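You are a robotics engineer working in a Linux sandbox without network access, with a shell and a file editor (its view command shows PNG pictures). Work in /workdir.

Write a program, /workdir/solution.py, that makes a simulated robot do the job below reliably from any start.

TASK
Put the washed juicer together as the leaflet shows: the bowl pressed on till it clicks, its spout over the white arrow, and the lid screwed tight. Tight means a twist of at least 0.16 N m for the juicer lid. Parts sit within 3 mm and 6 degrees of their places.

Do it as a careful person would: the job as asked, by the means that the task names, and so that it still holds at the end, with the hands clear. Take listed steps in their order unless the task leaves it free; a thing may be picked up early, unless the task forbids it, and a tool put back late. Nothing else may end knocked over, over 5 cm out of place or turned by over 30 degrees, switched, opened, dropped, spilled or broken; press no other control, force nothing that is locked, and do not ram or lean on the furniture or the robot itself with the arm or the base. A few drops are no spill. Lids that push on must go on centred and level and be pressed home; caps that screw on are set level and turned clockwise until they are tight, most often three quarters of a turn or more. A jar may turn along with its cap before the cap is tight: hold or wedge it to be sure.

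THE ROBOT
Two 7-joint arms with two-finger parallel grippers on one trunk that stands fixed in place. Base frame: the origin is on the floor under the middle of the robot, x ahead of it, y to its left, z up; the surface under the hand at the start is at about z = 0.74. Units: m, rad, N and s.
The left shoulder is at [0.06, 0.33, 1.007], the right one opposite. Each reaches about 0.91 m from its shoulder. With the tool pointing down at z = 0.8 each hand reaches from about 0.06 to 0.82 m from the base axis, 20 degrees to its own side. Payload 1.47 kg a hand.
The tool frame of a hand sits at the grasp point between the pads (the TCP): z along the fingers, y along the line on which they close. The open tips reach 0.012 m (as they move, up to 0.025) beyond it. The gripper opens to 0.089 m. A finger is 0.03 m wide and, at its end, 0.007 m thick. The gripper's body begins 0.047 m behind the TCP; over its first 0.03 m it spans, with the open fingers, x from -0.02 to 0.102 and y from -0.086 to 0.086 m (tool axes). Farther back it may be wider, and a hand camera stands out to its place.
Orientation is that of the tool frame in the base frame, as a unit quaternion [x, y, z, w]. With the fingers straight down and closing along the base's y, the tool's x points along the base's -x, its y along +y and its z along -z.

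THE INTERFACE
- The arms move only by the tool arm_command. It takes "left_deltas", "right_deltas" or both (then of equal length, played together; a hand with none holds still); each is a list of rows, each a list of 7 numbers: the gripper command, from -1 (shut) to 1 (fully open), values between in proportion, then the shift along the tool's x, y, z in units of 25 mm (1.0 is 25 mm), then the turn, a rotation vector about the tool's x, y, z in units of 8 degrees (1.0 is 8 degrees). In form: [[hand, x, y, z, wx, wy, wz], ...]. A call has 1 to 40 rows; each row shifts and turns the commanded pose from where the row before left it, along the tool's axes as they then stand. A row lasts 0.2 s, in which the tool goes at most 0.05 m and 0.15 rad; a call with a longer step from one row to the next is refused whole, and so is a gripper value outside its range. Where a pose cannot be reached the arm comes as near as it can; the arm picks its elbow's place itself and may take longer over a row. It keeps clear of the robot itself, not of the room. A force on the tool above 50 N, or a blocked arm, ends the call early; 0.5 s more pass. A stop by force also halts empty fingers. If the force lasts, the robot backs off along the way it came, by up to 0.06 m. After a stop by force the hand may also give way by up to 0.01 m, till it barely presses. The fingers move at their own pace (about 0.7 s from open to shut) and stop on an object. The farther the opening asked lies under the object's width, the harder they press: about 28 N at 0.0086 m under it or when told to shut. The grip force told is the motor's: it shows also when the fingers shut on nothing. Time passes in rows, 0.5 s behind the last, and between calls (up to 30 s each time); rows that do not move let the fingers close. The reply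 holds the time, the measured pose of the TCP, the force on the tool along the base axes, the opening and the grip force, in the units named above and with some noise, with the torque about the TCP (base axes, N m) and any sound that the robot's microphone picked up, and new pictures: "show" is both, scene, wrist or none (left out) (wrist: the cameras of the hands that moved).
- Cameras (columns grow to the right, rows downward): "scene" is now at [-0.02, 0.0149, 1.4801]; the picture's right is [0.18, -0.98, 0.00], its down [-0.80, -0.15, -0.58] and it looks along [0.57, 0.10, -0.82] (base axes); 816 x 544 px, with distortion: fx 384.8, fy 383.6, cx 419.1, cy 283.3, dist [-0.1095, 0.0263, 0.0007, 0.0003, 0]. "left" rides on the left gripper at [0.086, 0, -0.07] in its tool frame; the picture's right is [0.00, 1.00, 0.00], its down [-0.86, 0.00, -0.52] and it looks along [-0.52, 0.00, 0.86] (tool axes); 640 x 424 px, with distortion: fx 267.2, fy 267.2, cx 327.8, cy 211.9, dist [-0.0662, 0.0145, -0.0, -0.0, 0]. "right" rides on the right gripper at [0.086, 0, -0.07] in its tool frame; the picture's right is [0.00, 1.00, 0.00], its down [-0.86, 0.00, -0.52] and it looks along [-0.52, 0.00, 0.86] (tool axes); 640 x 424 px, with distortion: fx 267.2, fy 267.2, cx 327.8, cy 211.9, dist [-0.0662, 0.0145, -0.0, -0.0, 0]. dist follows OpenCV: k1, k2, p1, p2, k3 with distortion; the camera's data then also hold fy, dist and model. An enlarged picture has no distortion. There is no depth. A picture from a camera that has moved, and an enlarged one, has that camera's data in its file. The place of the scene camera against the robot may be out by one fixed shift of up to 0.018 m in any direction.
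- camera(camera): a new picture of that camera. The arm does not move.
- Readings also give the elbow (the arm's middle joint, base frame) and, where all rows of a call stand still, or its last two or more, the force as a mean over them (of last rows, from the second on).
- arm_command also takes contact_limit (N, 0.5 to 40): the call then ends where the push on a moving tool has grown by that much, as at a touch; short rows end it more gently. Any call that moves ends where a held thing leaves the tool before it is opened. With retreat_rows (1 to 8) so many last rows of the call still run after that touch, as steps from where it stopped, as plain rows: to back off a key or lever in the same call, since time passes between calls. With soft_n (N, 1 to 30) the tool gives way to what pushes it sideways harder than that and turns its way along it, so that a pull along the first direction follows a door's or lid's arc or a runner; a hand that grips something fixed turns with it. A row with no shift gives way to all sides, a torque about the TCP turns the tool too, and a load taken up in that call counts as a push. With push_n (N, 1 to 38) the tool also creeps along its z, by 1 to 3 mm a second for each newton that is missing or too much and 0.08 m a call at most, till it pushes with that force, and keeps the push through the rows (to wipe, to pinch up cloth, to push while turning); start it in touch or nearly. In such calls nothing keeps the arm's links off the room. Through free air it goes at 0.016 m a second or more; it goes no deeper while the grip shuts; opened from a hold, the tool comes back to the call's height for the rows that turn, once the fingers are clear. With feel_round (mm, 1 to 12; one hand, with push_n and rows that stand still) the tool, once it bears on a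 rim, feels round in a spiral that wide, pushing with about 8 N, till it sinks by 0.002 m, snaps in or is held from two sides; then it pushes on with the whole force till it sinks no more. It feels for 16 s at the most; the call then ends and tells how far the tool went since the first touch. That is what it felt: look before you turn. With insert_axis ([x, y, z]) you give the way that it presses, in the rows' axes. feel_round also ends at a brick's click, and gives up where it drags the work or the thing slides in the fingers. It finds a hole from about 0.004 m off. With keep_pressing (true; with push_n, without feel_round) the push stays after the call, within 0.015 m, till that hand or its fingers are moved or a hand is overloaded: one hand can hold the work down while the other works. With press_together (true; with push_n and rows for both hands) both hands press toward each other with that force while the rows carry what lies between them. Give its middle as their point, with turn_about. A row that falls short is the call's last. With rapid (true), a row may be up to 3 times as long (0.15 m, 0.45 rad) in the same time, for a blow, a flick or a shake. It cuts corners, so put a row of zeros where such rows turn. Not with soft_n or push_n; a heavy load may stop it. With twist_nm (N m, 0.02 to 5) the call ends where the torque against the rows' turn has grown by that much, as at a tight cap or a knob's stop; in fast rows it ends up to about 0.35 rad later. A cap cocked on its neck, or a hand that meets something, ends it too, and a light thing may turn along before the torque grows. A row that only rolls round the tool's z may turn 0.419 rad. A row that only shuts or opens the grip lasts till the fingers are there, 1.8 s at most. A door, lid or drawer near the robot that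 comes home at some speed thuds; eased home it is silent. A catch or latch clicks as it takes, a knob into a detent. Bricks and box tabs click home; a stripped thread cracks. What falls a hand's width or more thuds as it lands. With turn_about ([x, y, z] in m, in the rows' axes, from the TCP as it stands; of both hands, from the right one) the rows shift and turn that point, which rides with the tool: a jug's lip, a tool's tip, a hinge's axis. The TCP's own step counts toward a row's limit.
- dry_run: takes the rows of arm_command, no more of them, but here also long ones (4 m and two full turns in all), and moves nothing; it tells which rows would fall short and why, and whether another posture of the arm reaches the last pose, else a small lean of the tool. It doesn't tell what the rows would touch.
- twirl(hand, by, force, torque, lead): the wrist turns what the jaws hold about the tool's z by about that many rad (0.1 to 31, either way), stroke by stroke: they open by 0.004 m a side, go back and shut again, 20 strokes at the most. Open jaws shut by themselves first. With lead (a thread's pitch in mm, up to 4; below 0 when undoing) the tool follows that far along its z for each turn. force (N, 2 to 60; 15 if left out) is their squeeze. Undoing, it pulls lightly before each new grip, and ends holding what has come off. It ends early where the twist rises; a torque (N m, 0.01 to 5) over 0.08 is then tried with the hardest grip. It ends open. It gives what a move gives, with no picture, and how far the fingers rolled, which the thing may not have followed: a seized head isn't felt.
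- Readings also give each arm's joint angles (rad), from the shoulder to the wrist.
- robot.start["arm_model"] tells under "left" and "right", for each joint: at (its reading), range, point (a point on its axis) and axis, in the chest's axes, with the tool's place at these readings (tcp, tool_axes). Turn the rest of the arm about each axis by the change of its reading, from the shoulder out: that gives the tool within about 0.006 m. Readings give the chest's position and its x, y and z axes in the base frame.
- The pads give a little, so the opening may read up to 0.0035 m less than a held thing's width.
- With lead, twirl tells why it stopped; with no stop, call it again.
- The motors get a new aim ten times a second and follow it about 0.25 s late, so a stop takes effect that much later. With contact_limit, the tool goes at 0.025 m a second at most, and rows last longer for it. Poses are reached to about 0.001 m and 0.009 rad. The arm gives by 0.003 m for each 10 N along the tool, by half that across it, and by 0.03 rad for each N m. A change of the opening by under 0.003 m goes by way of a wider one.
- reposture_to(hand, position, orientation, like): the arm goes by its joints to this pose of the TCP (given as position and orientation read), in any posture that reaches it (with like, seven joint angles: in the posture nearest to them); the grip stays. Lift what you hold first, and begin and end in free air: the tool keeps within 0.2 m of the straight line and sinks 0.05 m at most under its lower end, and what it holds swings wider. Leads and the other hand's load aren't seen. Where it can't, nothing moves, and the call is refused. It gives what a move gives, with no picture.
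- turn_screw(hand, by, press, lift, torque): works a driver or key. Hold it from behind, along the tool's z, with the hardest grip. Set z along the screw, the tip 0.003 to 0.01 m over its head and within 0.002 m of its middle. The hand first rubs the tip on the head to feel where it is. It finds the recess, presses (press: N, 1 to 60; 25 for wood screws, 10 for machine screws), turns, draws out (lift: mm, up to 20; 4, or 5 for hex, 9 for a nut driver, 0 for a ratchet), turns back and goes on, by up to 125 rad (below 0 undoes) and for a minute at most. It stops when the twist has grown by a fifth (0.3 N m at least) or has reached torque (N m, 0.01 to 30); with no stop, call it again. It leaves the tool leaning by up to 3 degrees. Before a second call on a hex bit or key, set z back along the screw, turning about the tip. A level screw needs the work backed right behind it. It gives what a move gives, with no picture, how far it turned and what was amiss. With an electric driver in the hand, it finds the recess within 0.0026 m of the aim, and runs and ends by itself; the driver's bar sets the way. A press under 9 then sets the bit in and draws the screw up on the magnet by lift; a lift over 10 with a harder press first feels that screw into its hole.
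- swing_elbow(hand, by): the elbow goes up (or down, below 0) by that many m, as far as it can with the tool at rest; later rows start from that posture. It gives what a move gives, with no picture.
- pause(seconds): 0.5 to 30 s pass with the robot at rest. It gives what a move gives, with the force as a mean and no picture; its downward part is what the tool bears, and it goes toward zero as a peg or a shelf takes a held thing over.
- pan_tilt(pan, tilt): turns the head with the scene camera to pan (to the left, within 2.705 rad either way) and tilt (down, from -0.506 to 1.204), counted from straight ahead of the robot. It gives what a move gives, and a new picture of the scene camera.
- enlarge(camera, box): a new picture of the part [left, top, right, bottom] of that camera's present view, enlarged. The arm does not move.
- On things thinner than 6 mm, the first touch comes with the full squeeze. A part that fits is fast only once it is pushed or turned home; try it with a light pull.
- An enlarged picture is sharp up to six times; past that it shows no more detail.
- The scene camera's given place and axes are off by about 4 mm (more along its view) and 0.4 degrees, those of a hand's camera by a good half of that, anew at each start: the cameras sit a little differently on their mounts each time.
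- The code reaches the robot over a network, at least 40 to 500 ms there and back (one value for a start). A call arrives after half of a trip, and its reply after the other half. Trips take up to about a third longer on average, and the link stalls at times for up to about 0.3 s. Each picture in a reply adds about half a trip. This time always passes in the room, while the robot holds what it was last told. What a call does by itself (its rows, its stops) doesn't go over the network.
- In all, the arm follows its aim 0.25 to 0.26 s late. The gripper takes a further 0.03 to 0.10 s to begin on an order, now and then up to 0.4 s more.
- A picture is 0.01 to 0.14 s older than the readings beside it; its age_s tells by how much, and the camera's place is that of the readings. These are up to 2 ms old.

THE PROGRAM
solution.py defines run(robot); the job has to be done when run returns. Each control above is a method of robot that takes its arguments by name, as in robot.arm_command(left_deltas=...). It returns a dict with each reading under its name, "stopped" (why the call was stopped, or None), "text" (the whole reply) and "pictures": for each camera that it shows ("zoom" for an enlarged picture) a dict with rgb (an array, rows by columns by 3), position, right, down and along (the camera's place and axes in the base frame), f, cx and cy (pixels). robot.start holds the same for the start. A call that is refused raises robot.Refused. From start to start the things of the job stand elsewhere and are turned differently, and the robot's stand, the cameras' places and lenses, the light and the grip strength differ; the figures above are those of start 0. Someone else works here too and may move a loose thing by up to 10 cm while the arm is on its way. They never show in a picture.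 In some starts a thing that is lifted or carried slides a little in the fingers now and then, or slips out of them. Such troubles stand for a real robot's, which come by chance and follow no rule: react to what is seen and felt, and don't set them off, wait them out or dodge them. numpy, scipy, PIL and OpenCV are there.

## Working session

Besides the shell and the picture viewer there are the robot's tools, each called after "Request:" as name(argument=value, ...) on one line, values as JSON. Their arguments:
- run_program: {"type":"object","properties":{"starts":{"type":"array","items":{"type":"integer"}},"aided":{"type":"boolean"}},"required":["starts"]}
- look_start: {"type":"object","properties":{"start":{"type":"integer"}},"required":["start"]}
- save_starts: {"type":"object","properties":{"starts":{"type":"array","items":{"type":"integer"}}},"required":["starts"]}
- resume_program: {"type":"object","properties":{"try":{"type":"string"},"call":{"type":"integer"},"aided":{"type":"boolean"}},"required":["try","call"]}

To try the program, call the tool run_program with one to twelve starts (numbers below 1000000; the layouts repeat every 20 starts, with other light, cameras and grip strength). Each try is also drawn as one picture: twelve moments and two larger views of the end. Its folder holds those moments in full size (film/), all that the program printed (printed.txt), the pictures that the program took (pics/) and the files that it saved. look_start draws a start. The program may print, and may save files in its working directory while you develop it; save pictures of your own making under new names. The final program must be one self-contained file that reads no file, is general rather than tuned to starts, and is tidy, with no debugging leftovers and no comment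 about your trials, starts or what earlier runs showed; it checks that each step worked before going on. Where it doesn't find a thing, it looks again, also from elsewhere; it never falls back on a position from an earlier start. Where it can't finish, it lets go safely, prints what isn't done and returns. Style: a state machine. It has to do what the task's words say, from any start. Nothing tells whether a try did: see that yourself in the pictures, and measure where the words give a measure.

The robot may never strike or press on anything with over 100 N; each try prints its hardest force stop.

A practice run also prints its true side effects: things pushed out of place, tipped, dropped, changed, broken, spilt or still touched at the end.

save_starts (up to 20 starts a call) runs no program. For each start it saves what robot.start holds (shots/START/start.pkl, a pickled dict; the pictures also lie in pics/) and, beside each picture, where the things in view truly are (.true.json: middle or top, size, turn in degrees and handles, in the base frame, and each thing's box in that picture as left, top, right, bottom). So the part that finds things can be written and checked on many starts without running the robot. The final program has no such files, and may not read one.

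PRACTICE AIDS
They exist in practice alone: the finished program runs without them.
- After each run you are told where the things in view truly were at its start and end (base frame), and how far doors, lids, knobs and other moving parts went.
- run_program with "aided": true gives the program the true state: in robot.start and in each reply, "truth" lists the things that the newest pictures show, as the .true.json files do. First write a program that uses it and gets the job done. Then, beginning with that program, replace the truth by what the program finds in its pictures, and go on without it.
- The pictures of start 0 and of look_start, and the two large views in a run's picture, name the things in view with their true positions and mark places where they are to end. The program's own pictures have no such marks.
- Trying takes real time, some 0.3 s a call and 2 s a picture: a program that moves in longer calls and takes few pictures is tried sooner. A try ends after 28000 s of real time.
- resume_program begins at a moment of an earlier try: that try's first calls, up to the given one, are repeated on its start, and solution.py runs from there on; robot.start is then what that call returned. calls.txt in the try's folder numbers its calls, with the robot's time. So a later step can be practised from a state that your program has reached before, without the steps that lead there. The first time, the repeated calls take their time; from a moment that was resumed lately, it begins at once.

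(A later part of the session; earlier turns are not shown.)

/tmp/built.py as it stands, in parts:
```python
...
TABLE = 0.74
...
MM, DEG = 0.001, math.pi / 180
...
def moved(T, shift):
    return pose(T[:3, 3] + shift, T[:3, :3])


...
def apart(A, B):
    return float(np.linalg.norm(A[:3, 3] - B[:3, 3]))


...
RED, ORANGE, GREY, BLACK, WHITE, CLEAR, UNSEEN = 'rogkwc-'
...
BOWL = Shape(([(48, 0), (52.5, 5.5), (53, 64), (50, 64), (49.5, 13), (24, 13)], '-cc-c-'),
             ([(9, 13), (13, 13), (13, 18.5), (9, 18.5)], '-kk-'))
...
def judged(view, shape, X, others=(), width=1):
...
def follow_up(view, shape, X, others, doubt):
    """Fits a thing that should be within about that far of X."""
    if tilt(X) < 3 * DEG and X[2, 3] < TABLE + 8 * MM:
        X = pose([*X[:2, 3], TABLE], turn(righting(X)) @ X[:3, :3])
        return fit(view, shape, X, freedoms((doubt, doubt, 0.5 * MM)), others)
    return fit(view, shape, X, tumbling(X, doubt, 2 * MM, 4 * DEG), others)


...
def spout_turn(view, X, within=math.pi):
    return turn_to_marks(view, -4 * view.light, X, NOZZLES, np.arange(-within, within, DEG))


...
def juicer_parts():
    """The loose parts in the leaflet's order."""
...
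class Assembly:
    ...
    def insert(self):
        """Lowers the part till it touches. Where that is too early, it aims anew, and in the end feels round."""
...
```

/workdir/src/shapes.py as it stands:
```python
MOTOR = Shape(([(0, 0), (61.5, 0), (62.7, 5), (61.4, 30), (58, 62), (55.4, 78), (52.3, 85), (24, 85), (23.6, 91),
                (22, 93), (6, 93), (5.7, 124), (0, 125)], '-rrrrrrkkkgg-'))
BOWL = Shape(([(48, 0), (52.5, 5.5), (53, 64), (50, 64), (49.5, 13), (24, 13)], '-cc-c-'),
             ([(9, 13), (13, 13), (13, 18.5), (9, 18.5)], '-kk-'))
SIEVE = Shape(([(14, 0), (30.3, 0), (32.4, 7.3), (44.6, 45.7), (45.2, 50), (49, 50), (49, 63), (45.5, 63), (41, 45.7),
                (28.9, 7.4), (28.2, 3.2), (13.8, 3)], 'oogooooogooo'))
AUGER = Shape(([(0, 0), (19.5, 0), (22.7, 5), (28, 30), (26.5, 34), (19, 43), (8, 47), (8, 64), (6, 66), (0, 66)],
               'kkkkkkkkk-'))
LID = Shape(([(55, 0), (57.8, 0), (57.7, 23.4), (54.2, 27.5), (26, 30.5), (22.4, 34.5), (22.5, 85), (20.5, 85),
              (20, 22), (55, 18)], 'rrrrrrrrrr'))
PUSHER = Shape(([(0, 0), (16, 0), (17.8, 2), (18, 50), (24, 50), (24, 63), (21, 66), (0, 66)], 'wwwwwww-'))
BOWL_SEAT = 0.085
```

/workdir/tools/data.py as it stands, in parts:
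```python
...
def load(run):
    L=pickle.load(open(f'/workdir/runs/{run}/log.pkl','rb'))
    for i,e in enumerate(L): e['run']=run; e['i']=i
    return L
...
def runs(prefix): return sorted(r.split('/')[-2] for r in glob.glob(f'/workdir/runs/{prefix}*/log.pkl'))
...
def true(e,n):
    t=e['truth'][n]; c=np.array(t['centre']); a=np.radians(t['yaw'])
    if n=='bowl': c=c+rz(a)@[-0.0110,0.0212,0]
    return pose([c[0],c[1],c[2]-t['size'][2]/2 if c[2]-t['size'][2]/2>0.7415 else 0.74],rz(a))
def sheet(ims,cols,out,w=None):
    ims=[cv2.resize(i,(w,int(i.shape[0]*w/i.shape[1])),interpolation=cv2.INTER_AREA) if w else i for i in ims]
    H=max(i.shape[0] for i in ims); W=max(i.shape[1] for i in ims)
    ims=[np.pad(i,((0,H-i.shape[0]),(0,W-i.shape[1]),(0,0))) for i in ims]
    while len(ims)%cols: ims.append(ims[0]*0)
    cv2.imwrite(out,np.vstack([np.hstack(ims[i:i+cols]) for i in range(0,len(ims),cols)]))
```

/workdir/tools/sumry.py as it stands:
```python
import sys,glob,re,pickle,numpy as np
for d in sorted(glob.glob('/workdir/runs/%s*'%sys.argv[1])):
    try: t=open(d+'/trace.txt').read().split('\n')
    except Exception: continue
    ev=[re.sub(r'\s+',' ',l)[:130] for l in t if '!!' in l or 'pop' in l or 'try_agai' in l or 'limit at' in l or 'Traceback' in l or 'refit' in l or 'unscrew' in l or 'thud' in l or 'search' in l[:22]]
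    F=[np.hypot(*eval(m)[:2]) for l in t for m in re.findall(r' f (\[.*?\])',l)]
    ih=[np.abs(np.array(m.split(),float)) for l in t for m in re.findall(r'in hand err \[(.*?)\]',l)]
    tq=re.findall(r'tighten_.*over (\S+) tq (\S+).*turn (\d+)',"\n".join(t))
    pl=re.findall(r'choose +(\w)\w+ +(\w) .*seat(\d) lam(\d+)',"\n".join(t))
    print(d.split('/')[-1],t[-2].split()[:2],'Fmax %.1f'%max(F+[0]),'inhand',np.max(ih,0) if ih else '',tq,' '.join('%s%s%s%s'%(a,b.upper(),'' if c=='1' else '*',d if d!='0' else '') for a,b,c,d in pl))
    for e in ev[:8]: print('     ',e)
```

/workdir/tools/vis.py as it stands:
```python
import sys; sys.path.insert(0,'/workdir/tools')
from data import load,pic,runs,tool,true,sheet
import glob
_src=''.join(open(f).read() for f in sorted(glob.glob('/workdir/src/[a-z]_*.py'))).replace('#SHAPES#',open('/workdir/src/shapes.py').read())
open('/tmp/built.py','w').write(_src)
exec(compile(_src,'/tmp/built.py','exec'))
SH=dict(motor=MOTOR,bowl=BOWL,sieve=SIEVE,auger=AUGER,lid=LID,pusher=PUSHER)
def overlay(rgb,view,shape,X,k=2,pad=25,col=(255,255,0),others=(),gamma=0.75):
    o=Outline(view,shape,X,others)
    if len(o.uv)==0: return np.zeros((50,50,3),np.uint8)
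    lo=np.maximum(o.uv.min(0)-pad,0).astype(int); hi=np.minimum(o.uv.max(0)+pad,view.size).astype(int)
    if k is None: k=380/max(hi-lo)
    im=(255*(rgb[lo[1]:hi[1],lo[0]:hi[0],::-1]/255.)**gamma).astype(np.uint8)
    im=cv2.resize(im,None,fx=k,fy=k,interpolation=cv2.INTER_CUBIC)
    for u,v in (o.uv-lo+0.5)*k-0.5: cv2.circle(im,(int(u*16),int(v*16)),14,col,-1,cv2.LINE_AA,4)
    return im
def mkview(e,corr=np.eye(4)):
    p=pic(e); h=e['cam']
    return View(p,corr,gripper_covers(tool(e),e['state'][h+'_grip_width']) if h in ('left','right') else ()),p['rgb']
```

Request:
run_program(starts=[14,15,16,17,18,19,40,43,45,51], aided=true)

```text
start 14: the program ran to its end; ended at 354 s after 168 calls; force stops 0; side effects: none; picture: runs/035_start14/film.png
truly, at the start (base frame, m): juicer sieve middle [0.7, -0.126, 0.771], turned 95.0 degrees; juicer auger middle [0.448, -0.184, 0.773], turned -107.0 degrees; juicer pusher middle [0.703, -0.226, 0.773], turned -114.0 degrees; juicer bowl middle [0.661, 0.148, 0.772], turned 7.0 degrees; juicer lid middle [0.486, 0.128, 0.782], turned -37.0 degrees; juicer motor middle [0.57, -0.075, 0.802], turned -90.0 degrees; blue bottle hood middle [0.465, 0.315, 0.762], turned 90.0 degrees; pink bottle hood middle [0.555, 0.315, 0.762], turned 90.0 degrees
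truly, at the end (base frame, m): juicer sieve middle [0.569, -0.075, 0.87], turned 111.0 degrees; juicer auger middle [0.57, -0.075, 0.877], turned -88.0 degrees; juicer pusher middle [0.571, -0.075, 0.947], turned -115.0 degrees; juicer bowl middle [0.549, -0.087, 0.857], turned -89.0 degrees; juicer lid middle [0.57, -0.075, 0.922], turned -45.0 degrees; mineral cartridge middle [0.605, -0.725, 0.785], turned 90.0 degrees; baby bottle caddy middle [0.595, 0.625, 0.76], turned -90.0 degrees; yellow bottle collar middle [0.455, 0.405, 0.751], turned 90.0 degrees; sediment cartridge middle [0.655, -0.655, 0.785], turned 90.0 degrees; blue baby bottle middle [0.465, 0.925, 0.8], turned -130.0 degrees; blue bottle collar middle [0.545, 0.405, 0.751], turned 90.0 degrees; filter seal middle [0.53, -0.865, 0.76], turned 90.0 degrees; blue bottle hood middle [0.465, 0.315, 0.762], turned 90.0 degrees; pink baby bottle middle [0.55, 0.925, 0.8], turned 90.0 degrees
The juicer is put together.

start 15: the program ran to its end; ended at 344 s after 177 calls; force stops 0; side effects: none; picture: runs/035_start15/film.png
truly, at the start (base frame, m): juicer sieve middle [0.628, -0.065, 0.771], turned 17.0 degrees; juicer auger middle [0.745, 0.012, 0.773], turned -56.0 degrees; juicer pusher middle [0.493, -0.013, 0.773], turned 2.0 degrees; juicer bowl middle [0.64, 0.336, 0.772], turned 174.0 degrees; juicer lid middle [0.473, 0.218, 0.782], turned -86.0 degrees; blue bottle hood middle [0.515, 0.465, 0.762], turned 90.0 degrees; juicer motor middle [0.62, 0.075, 0.802], turned -90.0 degrees; pink bottle hood middle [0.605, 0.465, 0.762], turned 90.0 degrees
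truly, at the end (base frame, m): juicer sieve middle [0.619, 0.076, 0.87], turned 47.0 degrees; juicer pusher middle [0.62, 0.077, 0.947], turned 62.0 degrees; juicer bowl middle [0.598, 0.065, 0.857], turned -91.0 degrees; juicer lid middle [0.62, 0.075, 0.922], turned -99.0 degrees; yellow bottle collar middle [0.505, 0.555, 0.751], turned 90.0 degrees; blue bottle hood middle [0.515, 0.465, 0.762], turned 90.0 degrees; filter seal middle [0.58, -0.715, 0.76], turned 90.0 degrees; blue bottle collar middle [0.595, 0.555, 0.751], turned 90.0 degrees; mineral cartridge middle [0.655, -0.575, 0.785], turned 90.0 degrees; filter seal middle [0.58, -0.79, 0.76], turned 90.0 degrees; pink bottle hood middle [0.605, 0.465, 0.762], turned 90.0 degrees; seal board middle [0.58, -0.79, 0.749], turned -90.0 degrees; filter seal middle [0.58, -0.865, 0.76], turned 90.0 degrees; baby bottle caddy middle [0.645, 0.775, 0.76], turned -90.0 degrees
The juicer is put together.

start 16: the program ran to its end; ended at 351 s after 176 calls; force stops 0; side effects: none; picture: runs/035_start16/film.png
truly, at the start (base frame, m): juicer sieve middle [0.683, -0.185, 0.771], turned -147.0 degrees; juicer auger middle [0.726, -0.061, 0.773], turned 122.0 degrees; juicer pusher middle [0.418, -0.096, 0.773], turned 23.0 degrees; juicer bowl middle [0.648, 0.183, 0.772], turned -151.0 degrees; juicer lid middle [0.425, 0.114, 0.782], turned -95.0 degrees; blue bottle hood middle [0.465, 0.365, 0.762], turned 90.0 degrees; juicer motor middle [0.57, -0.025, 0.802], turned -90.0 degrees; pink bottle hood middle [0.555, 0.365, 0.762], turned 90.0 degrees; yellow bottle hood middle [0.645, 0.365, 0.762], turned 90.0 degrees; yellow bottle collar middle [0.455, 0.455, 0.751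], turned 90.0 degrees; blue bottle collar middle [0.545, 0.455, 0.751], turned 90.0 degrees
truly, at the end (base frame, m): juicer sieve middle [0.57, -0.024, 0.87], turned -132.0 degrees; juicer pusher middle [0.57, -0.025, 0.947], turned -37.0 degrees; juicer bowl middle [0.548, -0.036, 0.857], turned -91.0 degrees; juicer lid middle [0.57, -0.025, 0.922], turned -88.0 degrees; yellow bottle collar middle [0.455, 0.455, 0.751], turned 90.0 degrees; mineral cartridge middle [0.605, -0.675, 0.785], turned 90.0 degrees; baby bottle caddy middle [0.595, 0.675, 0.76], turned -90.0 degrees; blue bottle collar middle [0.545, 0.455, 0.751], turned 90.0 degrees; filter seal middle [0.53, -0.815, 0.76], turned 90.0 degrees; blue bottle hood middle [0.465, 0.365, 0.762], turned 90.0 degrees; sediment cartridge middle [0.655, -0.605, 0.785], turned 90.0 degrees; pink bottle hood middle [0.555, 0.365, 0.762], turned 90.0 degrees; filter seal middle [0.53, -0.89, 0.76], turned 90.0 degrees; pink bottle collar middle [0.635, 0.455, 0.751], turned 90.0 degrees; blue baby bottle middle [0.465, 0.975, 0.8], turned -130.0 degrees; seal board middle [0.53, -0.89, 0.749], turned -90.0 degrees
The juicer is put together.

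start 17: the program ran to its end; ended at 340 s after 170 calls; force stops 0; side effects: none; picture: runs/035_start17/film.png
truly, at the start (base frame, m): juicer sieve middle [0.706, -0.281, 0.771], turned 2.0 degrees; juicer auger middle [0.546, -0.207, 0.773], turned 80.0 degrees; juicer pusher middle [0.548, -0.028, 0.773], turned 23.0 degrees; juicer bowl middle [0.697, 0.147, 0.772], turned -120.0 degrees; juicer lid middle [0.499, 0.136, 0.782], turned -99.0 degrees
truly, at the end (base frame, m): juicer sieve middle [0.67, -0.075, 0.87], turned -14.0 degrees; juicer auger middle [0.67, -0.075, 0.877], turned 92.0 degrees; juicer pusher middle [0.671, -0.074, 0.947], turned 50.0 degrees; juicer bowl middle [0.649, -0.086, 0.857], turned -90.0 degrees; juicer lid middle [0.67, -0.075, 0.922], turned -103.0 degrees; yellow bottle collar middle [0.555, 0.405, 0.751], turned 90.0 degrees; blue baby bottle middle [0.565, 0.925, 0.8], turned -130.0 degrees
The juicer is put together.

start 18: the program ran to its end; ended at 316 s after 178 calls; force stops 0; side effects: none; picture: runs/035_start18/film.png
truly, at the start (base frame, m): juicer sieve middle [0.696, -0.199, 0.771], turned -97.0 degrees; juicer auger middle [0.539, -0.206, 0.773], turned -146.0 degrees; juicer pusher middle [0.443, -0.148, 0.773], turned -138.0 degrees; juicer bowl middle [0.539, 0.215, 0.772], turned -47.0 degrees; juicer lid middle [0.407, -0.009, 0.782], turned -37.0 degrees; juicer motor middle [0.57, -0.025, 0.802], turned -90.0 degrees; blue bottle hood middle [0.465, 0.365, 0.762], turned 90.0 degrees; pink bottle hood middle [0.555, 0.365, 0.762], turned 90.0 degrees; yellow bottle hood middle [0.645, 0.365, 0.762], turned 90.0 degrees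; yellow bottle collar middle [0.455, 0.455, 0.751], turned 90.0 degrees; blue bottle collar middle [0.545, 0.455, 0.751], turned 90.0 degrees
truly, at the end (base frame, m): juicer sieve middle [0.57, -0.025, 0.87], turned -84.0 degrees; juicer auger middle [0.57, -0.025, 0.877], turned -93.0 degrees; juicer pusher middle [0.569, -0.024, 0.947], turned -108.0 degrees; juicer bowl middle [0.549, -0.036, 0.857], turned -90.0 degrees; juicer lid middle [0.57, -0.025, 0.922], turned -135.0 degrees; yellow bottle collar middle [0.455, 0.455, 0.751], turned 90.0 degrees; mineral cartridge middle [0.605, -0.675, 0.785], turned 90.0 degrees; baby bottle caddy middle [0.595, 0.675, 0.76], turned -90.0 degrees; filter seal middle [0.53, -0.815, 0.76], turned 90.0 degrees; blue bottle collar middle [0.545, 0.455, 0.751], turned 90.0 degrees; sediment cartridge middle [0.655, -0.605, 0.785], turned 90.0 degrees; blue bottle hood middle [0.465, 0.365, 0.762], turned 90.0 degrees; pink bottle hood middle [0.555, 0.365, 0.762], turned 90.0 degrees; filter seal middle [0.53, -0.89, 0.76], turned 90.0 degrees; pink bottle collar middle [0.635, 0.455, 0.751], turned 90.0 degrees; blue baby bottle middle [0.465, 0.975, 0.8], turned -130.0 degrees
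The juicer is put together.

start 19: the program ran to its end; ended at 301 s after 168 calls; force stops 0; side effects: none; picture: runs/035_start19/film.png
truly, at the start (base frame, m): juicer sieve middle [0.636, -0.216, 0.771], turned -172.0 degrees; juicer auger middle [0.448, -0.269, 0.773], turned -134.0 degrees; juicer pusher middle [0.535, -0.283, 0.773], turned 82.0 degrees; juicer bowl middle [0.62, 0.109, 0.772], turned 174.0 degrees; juicer lid middle [0.429, 0.203, 0.782], turned 18.0 degrees; juicer motor middle [0.57, -0.075, 0.802], turned -90.0 degrees; blue bottle hood middle [0.465, 0.315, 0.762], turned 90.0 degrees
truly, at the end (base frame, m): juicer sieve middle [0.57, -0.076, 0.87], turned -154.0 degrees; juicer auger middle [0.57, -0.075, 0.877], turned -148.0 degrees; juicer pusher middle [0.57, -0.076, 0.947], turned 109.0 degrees; juicer bowl middle [0.549, -0.086, 0.857], turned -90.0 degrees; juicer lid middle [0.57, -0.075, 0.922], turned -8.0 degrees; mineral cartridge middle [0.605, -0.725, 0.785], turned 90.0 degrees; baby bottle caddy middle [0.595, 0.625, 0.76], turned -90.0 degrees; yellow bottle collar middle [0.455, 0.405, 0.751], turned 90.0 degrees; sediment cartridge middle [0.655, -0.655, 0.785], turned 90.0 degrees; blue baby bottle middle [0.465, 0.925, 0.8], turned -130.0 degrees; blue bottle collar middle [0.545, 0.405, 0.751], turned 90.0 degrees; filter seal middle [0.53, -0.865, 0.76], turned 90.0 degrees; blue bottle hood middle [0.465, 0.315, 0.762], turned 90.0 degrees; pink baby bottle middle [0.55, 0.925, 0.8], turned 90.0 degrees
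The juicer is put together.

start 40: the program ran to its end; ended at 321 s after 171 calls; force stops 0; side effects: none; picture: runs/035_start40/film.png
truly, at the start (base frame, m): juicer sieve middle [0.64, -0.172, 0.771], turned 91.0 degrees; juicer auger middle [0.716, -0.052, 0.773], turned -37.0 degrees; juicer pusher middle [0.43, -0.172, 0.773], turned 73.0 degrees; juicer bowl middle [0.569, 0.222, 0.772], turned 49.0 degrees; juicer lid middle [0.406, 0.022, 0.782], turned 59.0 degrees; juicer motor middle [0.57, -0.025, 0.802], turned -90.0 degrees; blue bottle hood middle [0.465, 0.365, 0.762], turned 90.0 degrees; pink bottle hood middle [0.555, 0.365, 0.762], turned 90.0 degrees
truly, at the end (base frame, m): juicer sieve middle [0.57, -0.025, 0.87], turned 108.0 degrees; juicer pusher middle [0.57, -0.026, 0.947], turned 73.0 degrees; juicer bowl middle [0.549, -0.036, 0.857], turned -90.0 degrees; juicer lid middle [0.57, -0.025, 0.922], turned 110.0 degrees; yellow bottle collar middle [0.455, 0.455, 0.751], turned 90.0 degrees; mineral cartridge middle [0.605, -0.675, 0.785], turned 90.0 degrees; baby bottle caddy middle [0.595, 0.675, 0.76], turned -90.0 degrees; blue bottle collar middle [0.545, 0.455, 0.751], turned 90.0 degrees; filter seal middle [0.53, -0.815, 0.76], turned 90.0 degrees; blue bottle hood middle [0.465, 0.365, 0.762], turned 90.0 degrees; sediment cartridge middle [0.655, -0.605, 0.785], turned 90.0 degrees; pink bottle hood middle [0.555, 0.365, 0.762], turned 90.0 degrees; filter seal middle [0.53, -0.89, 0.76], turned 90.0 degrees; pink bottle collar middle [0.635, 0.455, 0.751], turned 90.0 degrees; blue baby bottle middle [0.465, 0.975, 0.8], turned -130.0 degrees; seal board middle [0.53, -0.89, 0.749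], turned -90.0 degrees
The juicer is put together.

start 43: the program ran to its end; ended at 522 s after 265 calls; force stops 0; side effects: none; picture: runs/035_start43/film.png
truly, at the start (base frame, m): juicer sieve middle [0.411, 0.052, 0.771], turned -40.0 degrees; juicer auger middle [0.594, -0.04, 0.773], turned -14.0 degrees; juicer pusher middle [0.482, -0.071, 0.773], turned -97.0 degrees; juicer bowl middle [0.63, 0.342, 0.772], turned -73.0 degrees; juicer lid middle [0.457, 0.344, 0.782], turned 169.0 degrees; juicer motor middle [0.57, 0.075, 0.802], turned -90.0 degrees; blue bottle hood middle [0.465, 0.465, 0.762], turned 90.0 degrees; pink bottle hood middle [0.555, 0.465, 0.762], turned 90.0 degrees
truly, at the end (base frame, m): juicer sieve middle [0.57, 0.076, 0.87], turned -12.0 degrees; juicer pusher middle [0.571, 0.074, 0.947], turned -111.0 degrees; juicer bowl middle [0.549, 0.064, 0.857], turned -90.0 degrees; juicer lid middle [0.57, 0.075, 0.922], turned 132.0 degrees; yellow bottle collar middle [0.455, 0.555, 0.751], turned 90.0 degrees; blue bottle hood middle [0.465, 0.465, 0.762], turned 90.0 degrees; filter seal middle [0.53, -0.715, 0.76], turned 90.0 degrees; blue bottle collar middle [0.545, 0.555, 0.751], turned 90.0 degrees; mineral cartridge middle [0.605, -0.575, 0.785], turned 90.0 degrees; pink bottle hood middle [0.555, 0.465, 0.762], turned 90.0 degrees; filter seal middle [0.53, -0.79, 0.76], turned 90.0 degrees; seal board middle [0.53, -0.79, 0.749], turned -90.0 degrees; sediment cartridge middle [0.655, -0.505, 0.785], turned 90.0 degrees; baby bottle caddy middle [0.595, 0.775, 0.76], turned -90.0 degrees; pink bottle collar middle [0.635, 0.555, 0.751], turned 90.0 degrees; filter seal middle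 [0.53, -0.865, 0.76], turned 90.0 degrees
carry: the part slipped out of the fingers
carry: the part slipped out of the fingers
carry: the part slipped out of the fingers
carry: the part slipped out of the fingers
The juicer is put together.

start 45: the program ran to its end; ended at 259 s after 97 calls; force stops 0; side effects: none; picture: runs/035_start45/film.png
truly, at the start (base frame, m): juicer sieve middle [0.657, -0.291, 0.771], turned -168.0 degrees; juicer auger middle [0.776, -0.072, 0.773], turned -39.0 degrees; juicer pusher middle [0.48, -0.142, 0.773], turned -170.0 degrees; juicer bowl middle [0.688, 0.098, 0.772], turned 174.0 degrees; juicer lid middle [0.511, 0.055, 0.782], turned 82.0 degrees; juicer motor middle [0.62, -0.125, 0.802], turned -90.0 degrees; blue bottle hood middle [0.515, 0.265, 0.762], turned 90.0 degrees
truly, at the end (base frame, m): juicer sieve middle [0.657, -0.291, 0.771], turned -168.0 degrees; juicer auger middle [0.776, -0.072, 0.773], turned -39.0 degrees; juicer pusher middle [0.48, -0.142, 0.773], turned -170.0 degrees; juicer bowl middle [0.688, 0.098, 0.772], turned 174.0 degrees; juicer lid middle [0.511, 0.055, 0.782], turned 82.0 degrees; sediment cartridge middle [0.705, -0.705, 0.785], turned 90.0 degrees; juicer motor middle [0.62, -0.125, 0.802], turned -90.0 degrees; mineral cartridge middle [0.655, -0.775, 0.785], turned 90.0 degrees; baby bottle caddy middle [0.645, 0.575, 0.76], turned -90.0 degrees; yellow bottle collar middle [0.505, 0.355, 0.751], turned 90.0 degrees; carbon cartridge middle [0.775, -0.775, 0.785], turned 90.0 degrees
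close_in: the bowl is not where it was
close_in: the bowl is not where it was
approach: the bowl is not where it was
approach: the bowl is not where it was
CRASH

start 51: the program ran to its end; ended at 335 s after 176 calls; force stops 0; side effects: none; picture: runs/035_start51/film.png
truly, at the start (base frame, m): juicer sieve middle [0.768, -0.221, 0.771], turned -52.0 degrees; juicer auger middle [0.635, -0.236, 0.773], turned -121.0 degrees; juicer pusher middle [0.537, -0.085, 0.773], turned 112.0 degrees; juicer bowl middle [0.706, 0.184, 0.772], turned 178.0 degrees; juicer lid middle [0.516, 0.08, 0.782], turned -93.0 degrees; blue bottle hood middle [0.565, 0.315, 0.762], turned 90.0 degrees; juicer motor middle [0.67, -0.075, 0.802], turned -90.0 degrees
truly, at the end (base frame, m): juicer sieve middle [0.671, -0.075, 0.87], turned -7.0 degrees; juicer auger middle [0.67, -0.075, 0.877], turned -92.0 degrees; juicer pusher middle [0.67, -0.076, 0.947], turned -158.0 degrees; juicer bowl middle [0.649, -0.086, 0.857], turned -90.0 degrees; juicer lid middle [0.67, -0.075, 0.922], turned -119.0 degrees; yellow bottle collar middle [0.555, 0.405, 0.751], turned 90.0 degrees; blue baby bottle middle [0.565, 0.925, 0.8], turned -130.0 degrees
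The juicer is put together.
```

```bash
cd /workdir; python3 tools/sumry.py 035 | cut -c1-220; cut -c1-170 runs/035_start45/trace.txt | tail -45
cat > /tmp/s45.py <<'E'
import sys; sys.path.insert(0,'/workdir/tools')
from vis import *
L=load('035_start45'); ims=[]
es=[e for e in L if (e['tag']=='survey' and e['cam']=='zoom')][1:2]+[e for e in L if e['tag'] in('approach','close_in')][:5]
for e in es:
    v,rgb=mkview(e,e['corr'][e['cam']] if e['cam']!='zoom' else np.eye(4)); m=judged(v,BOWL,true(e,'bowl'))
    print(e['n'],e['tag'],e['cam'],'%.2f %.2f'%(m.edges,m.colour))
    ims+=[rgb[...,::-1],cv2.cvtColor((v.colours[CLEAR]*255).astype(np.uint8),cv2.COLOR_GRAY2BGR)]
sheet(ims,4,'/tmp/a.png',420)
E
python3 /tmp/s45.py
```

```text
035_start14 ['168', '354.2'] Fmax 1.1 inhand [1.7 0.9 1.3] [('-0.8', '0.29', '345')] bL sR aR lR pR
035_start15 ['177', '344.4'] Fmax 1.7 inhand [2.1 1.2 1.2] [('0.1', '0.32', '341')] bL sL aR30 aR20 lL pL
035_start16 ['176', '350.5'] Fmax 1.6 inhand [0.7 1.8 0.8] [('-3.0', '0.28', '346')] bL sR sR aR10 lL pR
035_start17 ['170', '339.5'] Fmax 1.1 inhand [1.  1.9 1.3] [('0.3', '0.31', '347')] bL10 sR aR10 lR pR20
035_start18 ['178', '316.1'] Fmax 1.6 inhand [1.  1.3 0.6] [('-0.9', '0.32', '346')] bL bL sR aR lR pR
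035_start19 ['168', '301.4'] Fmax 2.3 inhand [0.9 1.9 1.3] [('0.3', '0.29', '346')] bL sR aR lR pR
035_start40 ['171', '320.6'] Fmax 1.0 inhand [1.2 1.3 0.8] [('-0.2', '0.31', '346')] bL sR aR10 lL pR
035_start43 ['265', '522.1'] Fmax 1.2 inhand [0.7 1.2 0.8] [('-1.2', '0.30', '353')] bL sL sL aL aR*60 aL aR10 aR30 lL pL
       64 126.4 !! carry Trouble('the part slipped out of the fingers')
      107 198.6 !! carry Trouble('the part slipped out of the fingers')
      147 282.9 !! carry Trouble('the part slipped out of the fingers')
      166 317.8 !! carry Trouble('the part slipped out of the fingers')
035_start45 [] Fmax 0.0 inhand  [] bR10 bR20 bL*45 bL*45
       32 82.3 !! close_in Trouble('the bowl is not where it was')
       47 113.0 !! close_in Trouble('the bowl is not where it was')
       57 137.2 !! approach Trouble('the bowl is not where it was')
       67 161.1 !! approach Trouble('the bowl is not where it was')
       97 258.6 !! search error("OpenCV(4.12.0) /io/opencv/modules/imgproc/src/imgwarp.cpp:1703: error: (-215:Assertion failed) !_map1.e
       97 258.6 search bowl r (29.6s)
       97 258.6 Traceback (most recent call last):
035_start51 ['176', '334.6'] Fmax 1.6 inhand [0.8 2.  1.4] [('-2.5', '0.30', '344')] bL20 sR aR10 lR pR20
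 57  137.2   !! approach Trouble('the bowl is not where it was')
 57  137.2 approach bowl   l at [862 394 793] t81 err [165.3 318.3  20.7] t0 yaw 103.8 (0.3s)
 59  142.4 recover  bowl   l (0.0s)
 63  150.3 survey   bowl   l at [863 394 792] t81 err [166.1 318.7  20.3] t0 yaw 103.7 leaflet 0.854 edge 0.380 front 0.480 (4.2s)
 64  150.3 choose   bowl   l at [863 394 792] t81 plan c5.2 seat0 lam45 lean 39/45 roll -1.6/-1.7 goal [ 0.5  -0.27  0.74] t0 (0.2s)
 67  161.1   !! approach Trouble('the bowl is not where it was')
 67  161.1 approach bowl   l at [863 394 792] t81 err [166.1 318.7  20.3] t0 yaw 103.7 (0.3s)
 69  166.3 recover  bowl   l (0.0s)
 73  174.4 survey   bowl   l leaflet 0.854 edge 0.380 front 0.480 (4.3s)
 97  258.6   !! search error("OpenCV(4.12.0) /io/opencv/modules/imgproc/src/imgwarp.cpp:1703: error: (-215:Assertion failed) !_map1.empty() in function 'remap'\n")
 97  258.6 search   bowl   r (29.6s)
 97  258.6 Traceback (most recent call last):
  File "solution.py", line 1612, in run
    try: _watch(Assembly,spy)(spy).run()
         ~~~~~~~~~~~~~~~~~~~~~~~~~~~~~^^
  File "solution.py", line 1046, in run
    state = state()
  File "solution.py", line 1582, in g
    return nxt or f(self)
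                  ~^^^^^^
  File "solution.py", line 1234, in search
    if self.locate(arm.look(), self.part, 5 * MM, fallen=True):
       ~~~~~~~~~~~^^^^^^^^^^^^^^^^^^^^^^^^^^^^^^^^^^^^^^^^^^^^
  File "solution.py", line 1116, in locate
    tumbled = [find_fallen(view, shape, spots[:4], others)]
               ~~~~~~~~~~~^^^^^^^^^^^^^^^^^^^^^^^^^^^^^^^^
  File "solution.py", line 478, in find_fallen
    rough = sorted((fit(view, shape, X, twists, others, 2, False) for X in guesses), key=lambda m: -m.score)
  File "solution.py", line 478, in <genexpr>
    rough = sorted((fit(view, shape, X, twists, others, 2, False) for X in guesses), key=lambda m: -m.score)
                    ~~~^^^^^^^^^^^^^^^^^^^^^^^^^^^^^^^^^^^^^^^^^^
  File "solution.py", line 389, in fit
    outline = Outline(view, shape, X, others, (shape.radius + shape.height) / 20)
  File "solution.py", line 331, in __init__
    points, tangents, skin, colour, weight = shape.seen_from(place(inverse(X), eye), spacing)
                                             ~~~~~~~~~~~~~~~^^^^^^^^^^^^^^^^^^^^^^^^^^^^^^^^^
  File "solution.py", line 203, in seen_from
    front = front[~self.hidden(skin[front], eye)]
                   ~~~~~~~~~~~^^^^^^^^^^^^^^^^^^
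  File "solution.py", line 157, in hidden
    return cv2.remap(self.solid, r, z, cv2.INTER_NEAREST).any(0)
           ~~~~~~~~~^^^^^^^^^^^^^^^^^^^^^^^^^^^^^^^^^^^^^
cv2.error: OpenCV(4.12.0) /io/opencv/modules/imgproc/src/imgwarp.cpp:1703: error: (-215:Assertion failed) !_map1.empty() in function 'remap'


23 survey zoom 0.09 0.62
26 approach right 0.36 0.51
28 close_in right 0.27 0.49
31 close_in right 0.21 0.59
32 close_in right 0.22 0.58
41 approach right 0.35 0.54
```

View /tmp/a.png

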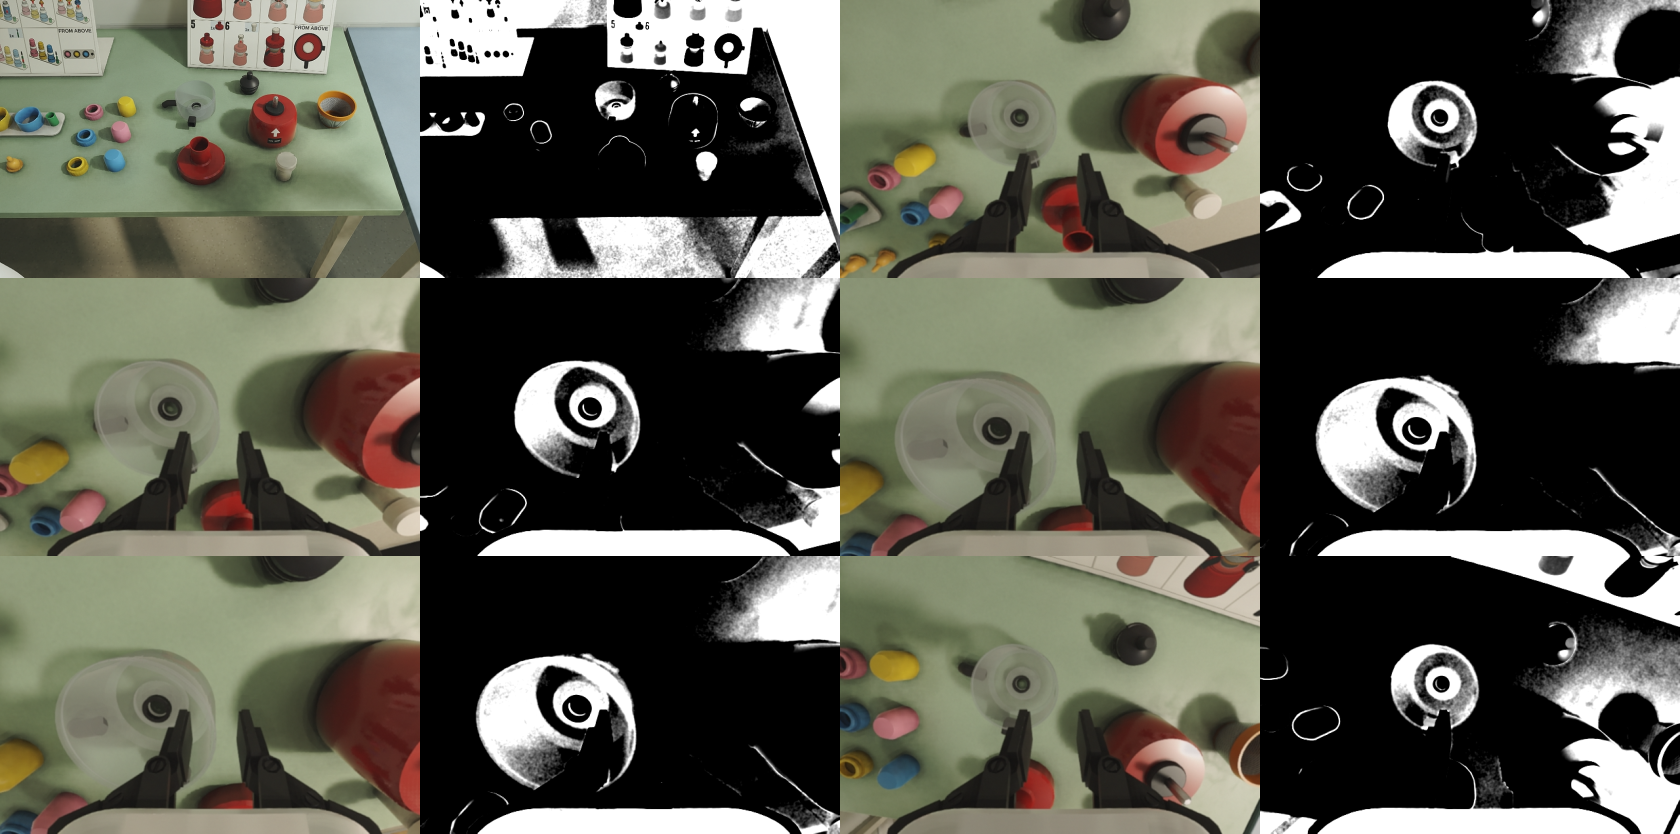

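```bash
cd /workdir; cat > /tmp/sc.py <<'E'
import sys; sys.path.insert(0,'/workdir/tools')
from vis import *
import collections
P={p.name:p for p in juicer_parts()}
S=collections.defaultdict(list)
for r in runs('035')+runs('031')+runs('034')+runs('033'):
    L=load(r)
    for e in L:
        n=e['name']
        if n is None or 'X' not in e or n not in e['truth'] or e['corr']['right'] is None: continue
        t=e['truth'][n]
        if e['tag'] in('survey','approach','close_in','take_hold') and e['cam']!='scene' and t['tilt']<3 and t['centre'][2]<0.785 and any(n in s for s in e['seen']):
            v,rgb=mkview(e,e['corr'][e['cam']] if e['cam']!='zoom' else np.eye(4))
            if e['cam']=='zoom': v.T=moved(v.T,e['shift'])
            others=[(SH[k],X) for k,X in e['X'].items() if k!=n and X is not None]
            X=true(e,n); X[2,3]=TABLE
            m=follow_up(v,SH[n],X,others,3*MM if e['cam']!='zoom' else 5*MM)
            sp=spout_turn(v,m.X)[1] if n=='bowl' else 1
            S[n,e['tag']].append((m.edges/P[n].edges,m.colour,sp,apart(m.X,X)*1e3,r,e['n']))
for k in sorted(S):
    a=np.array([s[:4] for s in S[k]]); w=min(S[k])
    print(k,len(a),'edge share min %.2f p5 %.2f med %.2f | col min %.2f | spout min %.2f p10 %.2f | err max %.1f'%(a[:,0].min(),np.percentile(a[:,0],5),np.median(a[:,0]),a[:,1].min(),a[:,2].min(),np.percentile(a[:,2],10),a[:,3].max()),w[4:])
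E
time python3 /tmp/sc.py
```

```text
('auger', 'approach') 29 edge share min 1.01 p5 1.06 med 1.27 | col min 0.79 | spout min 1.00 p10 1.00 | err max 1.9 ('035_start18', 87)
('auger', 'close_in') 58 edge share min 0.99 p5 1.07 med 1.25 | col min 0.78 | spout min 1.00 p10 1.00 | err max 2.1 ('031_start8', 119)
('auger', 'survey') 28 edge share min 0.53 p5 0.60 med 1.17 | col min 0.38 | spout min 1.00 p10 1.00 | err max 12.9 ('034_start0', 131)
('auger', 'take_hold') 28 edge share min 0.94 p5 1.02 med 1.16 | col min 0.80 | spout min 1.00 p10 1.00 | err max 1.7 ('031_start8', 124)
('bowl', 'approach') 39 edge share min 0.00 p5 0.80 med 1.18 | col min 0.00 | spout min 0.00 p10 0.53 | err max 1.7 ('035_start45', 66)
('bowl', 'close_in') 72 edge share min 0.86 p5 1.01 med 1.10 | col min 0.46 | spout min 0.23 p10 0.45 | err max 1.6 ('035_start18', 29)
('bowl', 'survey') 36 edge share min 0.88 p5 0.94 med 1.01 | col min 0.62 | spout min 0.55 p10 0.79 | err max 3.6 ('031_start12', 23)
('bowl', 'take_hold') 31 edge share min 0.93 p5 0.98 med 1.07 | col min 0.64 | spout min 0.28 p10 0.48 | err max 1.8 ('035_start15', 33)
('lid', 'approach') 25 edge share min 0.98 p5 0.99 med 1.02 | col min 0.74 | spout min 1.00 p10 1.00 | err max 2.0 ('033_start13', 237)
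('lid', 'close_in') 50 edge share min 1.02 p5 1.07 med 1.15 | col min 0.66 | spout min 1.00 p10 1.00 | err max 2.3 ('033_start13', 239)
('lid', 'survey') 25 edge share min 1.07 p5 1.08 med 1.10 | col min 0.74 | spout min 1.00 p10 1.00 | err max 2.4 ('031_start8', 160)
('lid', 'take_hold') 25 edge share min 1.08 p5 1.09 med 1.18 | col min 0.68 | spout min 1.00 p10 1.00 | err max 2.1 ('035_start43', 209)
('pusher', 'approach') 21 edge share min 0.88 p5 0.92 med 1.07 | col min 0.70 | spout min 1.00 p10 1.00 | err max 1.8 ('033_start1', 262)
('pusher', 'close_in') 42 edge share min 0.87 p5 1.05 med 1.16 | col min 0.46 | spout min 1.00 p10 1.00 | err max 1.9 ('031_start9', 160)
('pusher', 'survey') 21 edge share min 0.74 p5 0.93 med 1.01 | col min 0.68 | spout min 1.00 p10 1.00 | err max 2.0 ('035_start14', 145)
('pusher', 'take_hold') 20 edge share min 0.80 p5 0.89 med 1.05 | col min 0.36 | spout min 1.00 p10 1.00 | err max 1.8 ('031_start9', 165)
('sieve', 'approach') 32 edge share min 1.22 p5 1.23 med 1.28 | col min 0.69 | spout min 1.00 p10 1.00 | err max 1.3 ('035_start15', 54)
('sieve', 'close_in') 64 edge share min 1.06 p5 1.12 med 1.22 | col min 0.72 | spout min 1.00 p10 1.00 | err max 1.9 ('035_start16', 56)
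('sieve', 'survey') 31 edge share min 0.83 p5 0.95 med 1.02 | col min 0.72 | spout min 1.00 p10 1.00 | err max 3.9 ('035_start14', 49)
('sieve', 'take_hold') 31 edge share min 1.07 p5 1.08 med 1.12 | col min 0.72 | spout min 1.00 p10 1.00 | err max 2.0 ('035_start43', 79)
real	1m2.193s
user	1m0.413s
sys	0m1.719s
```

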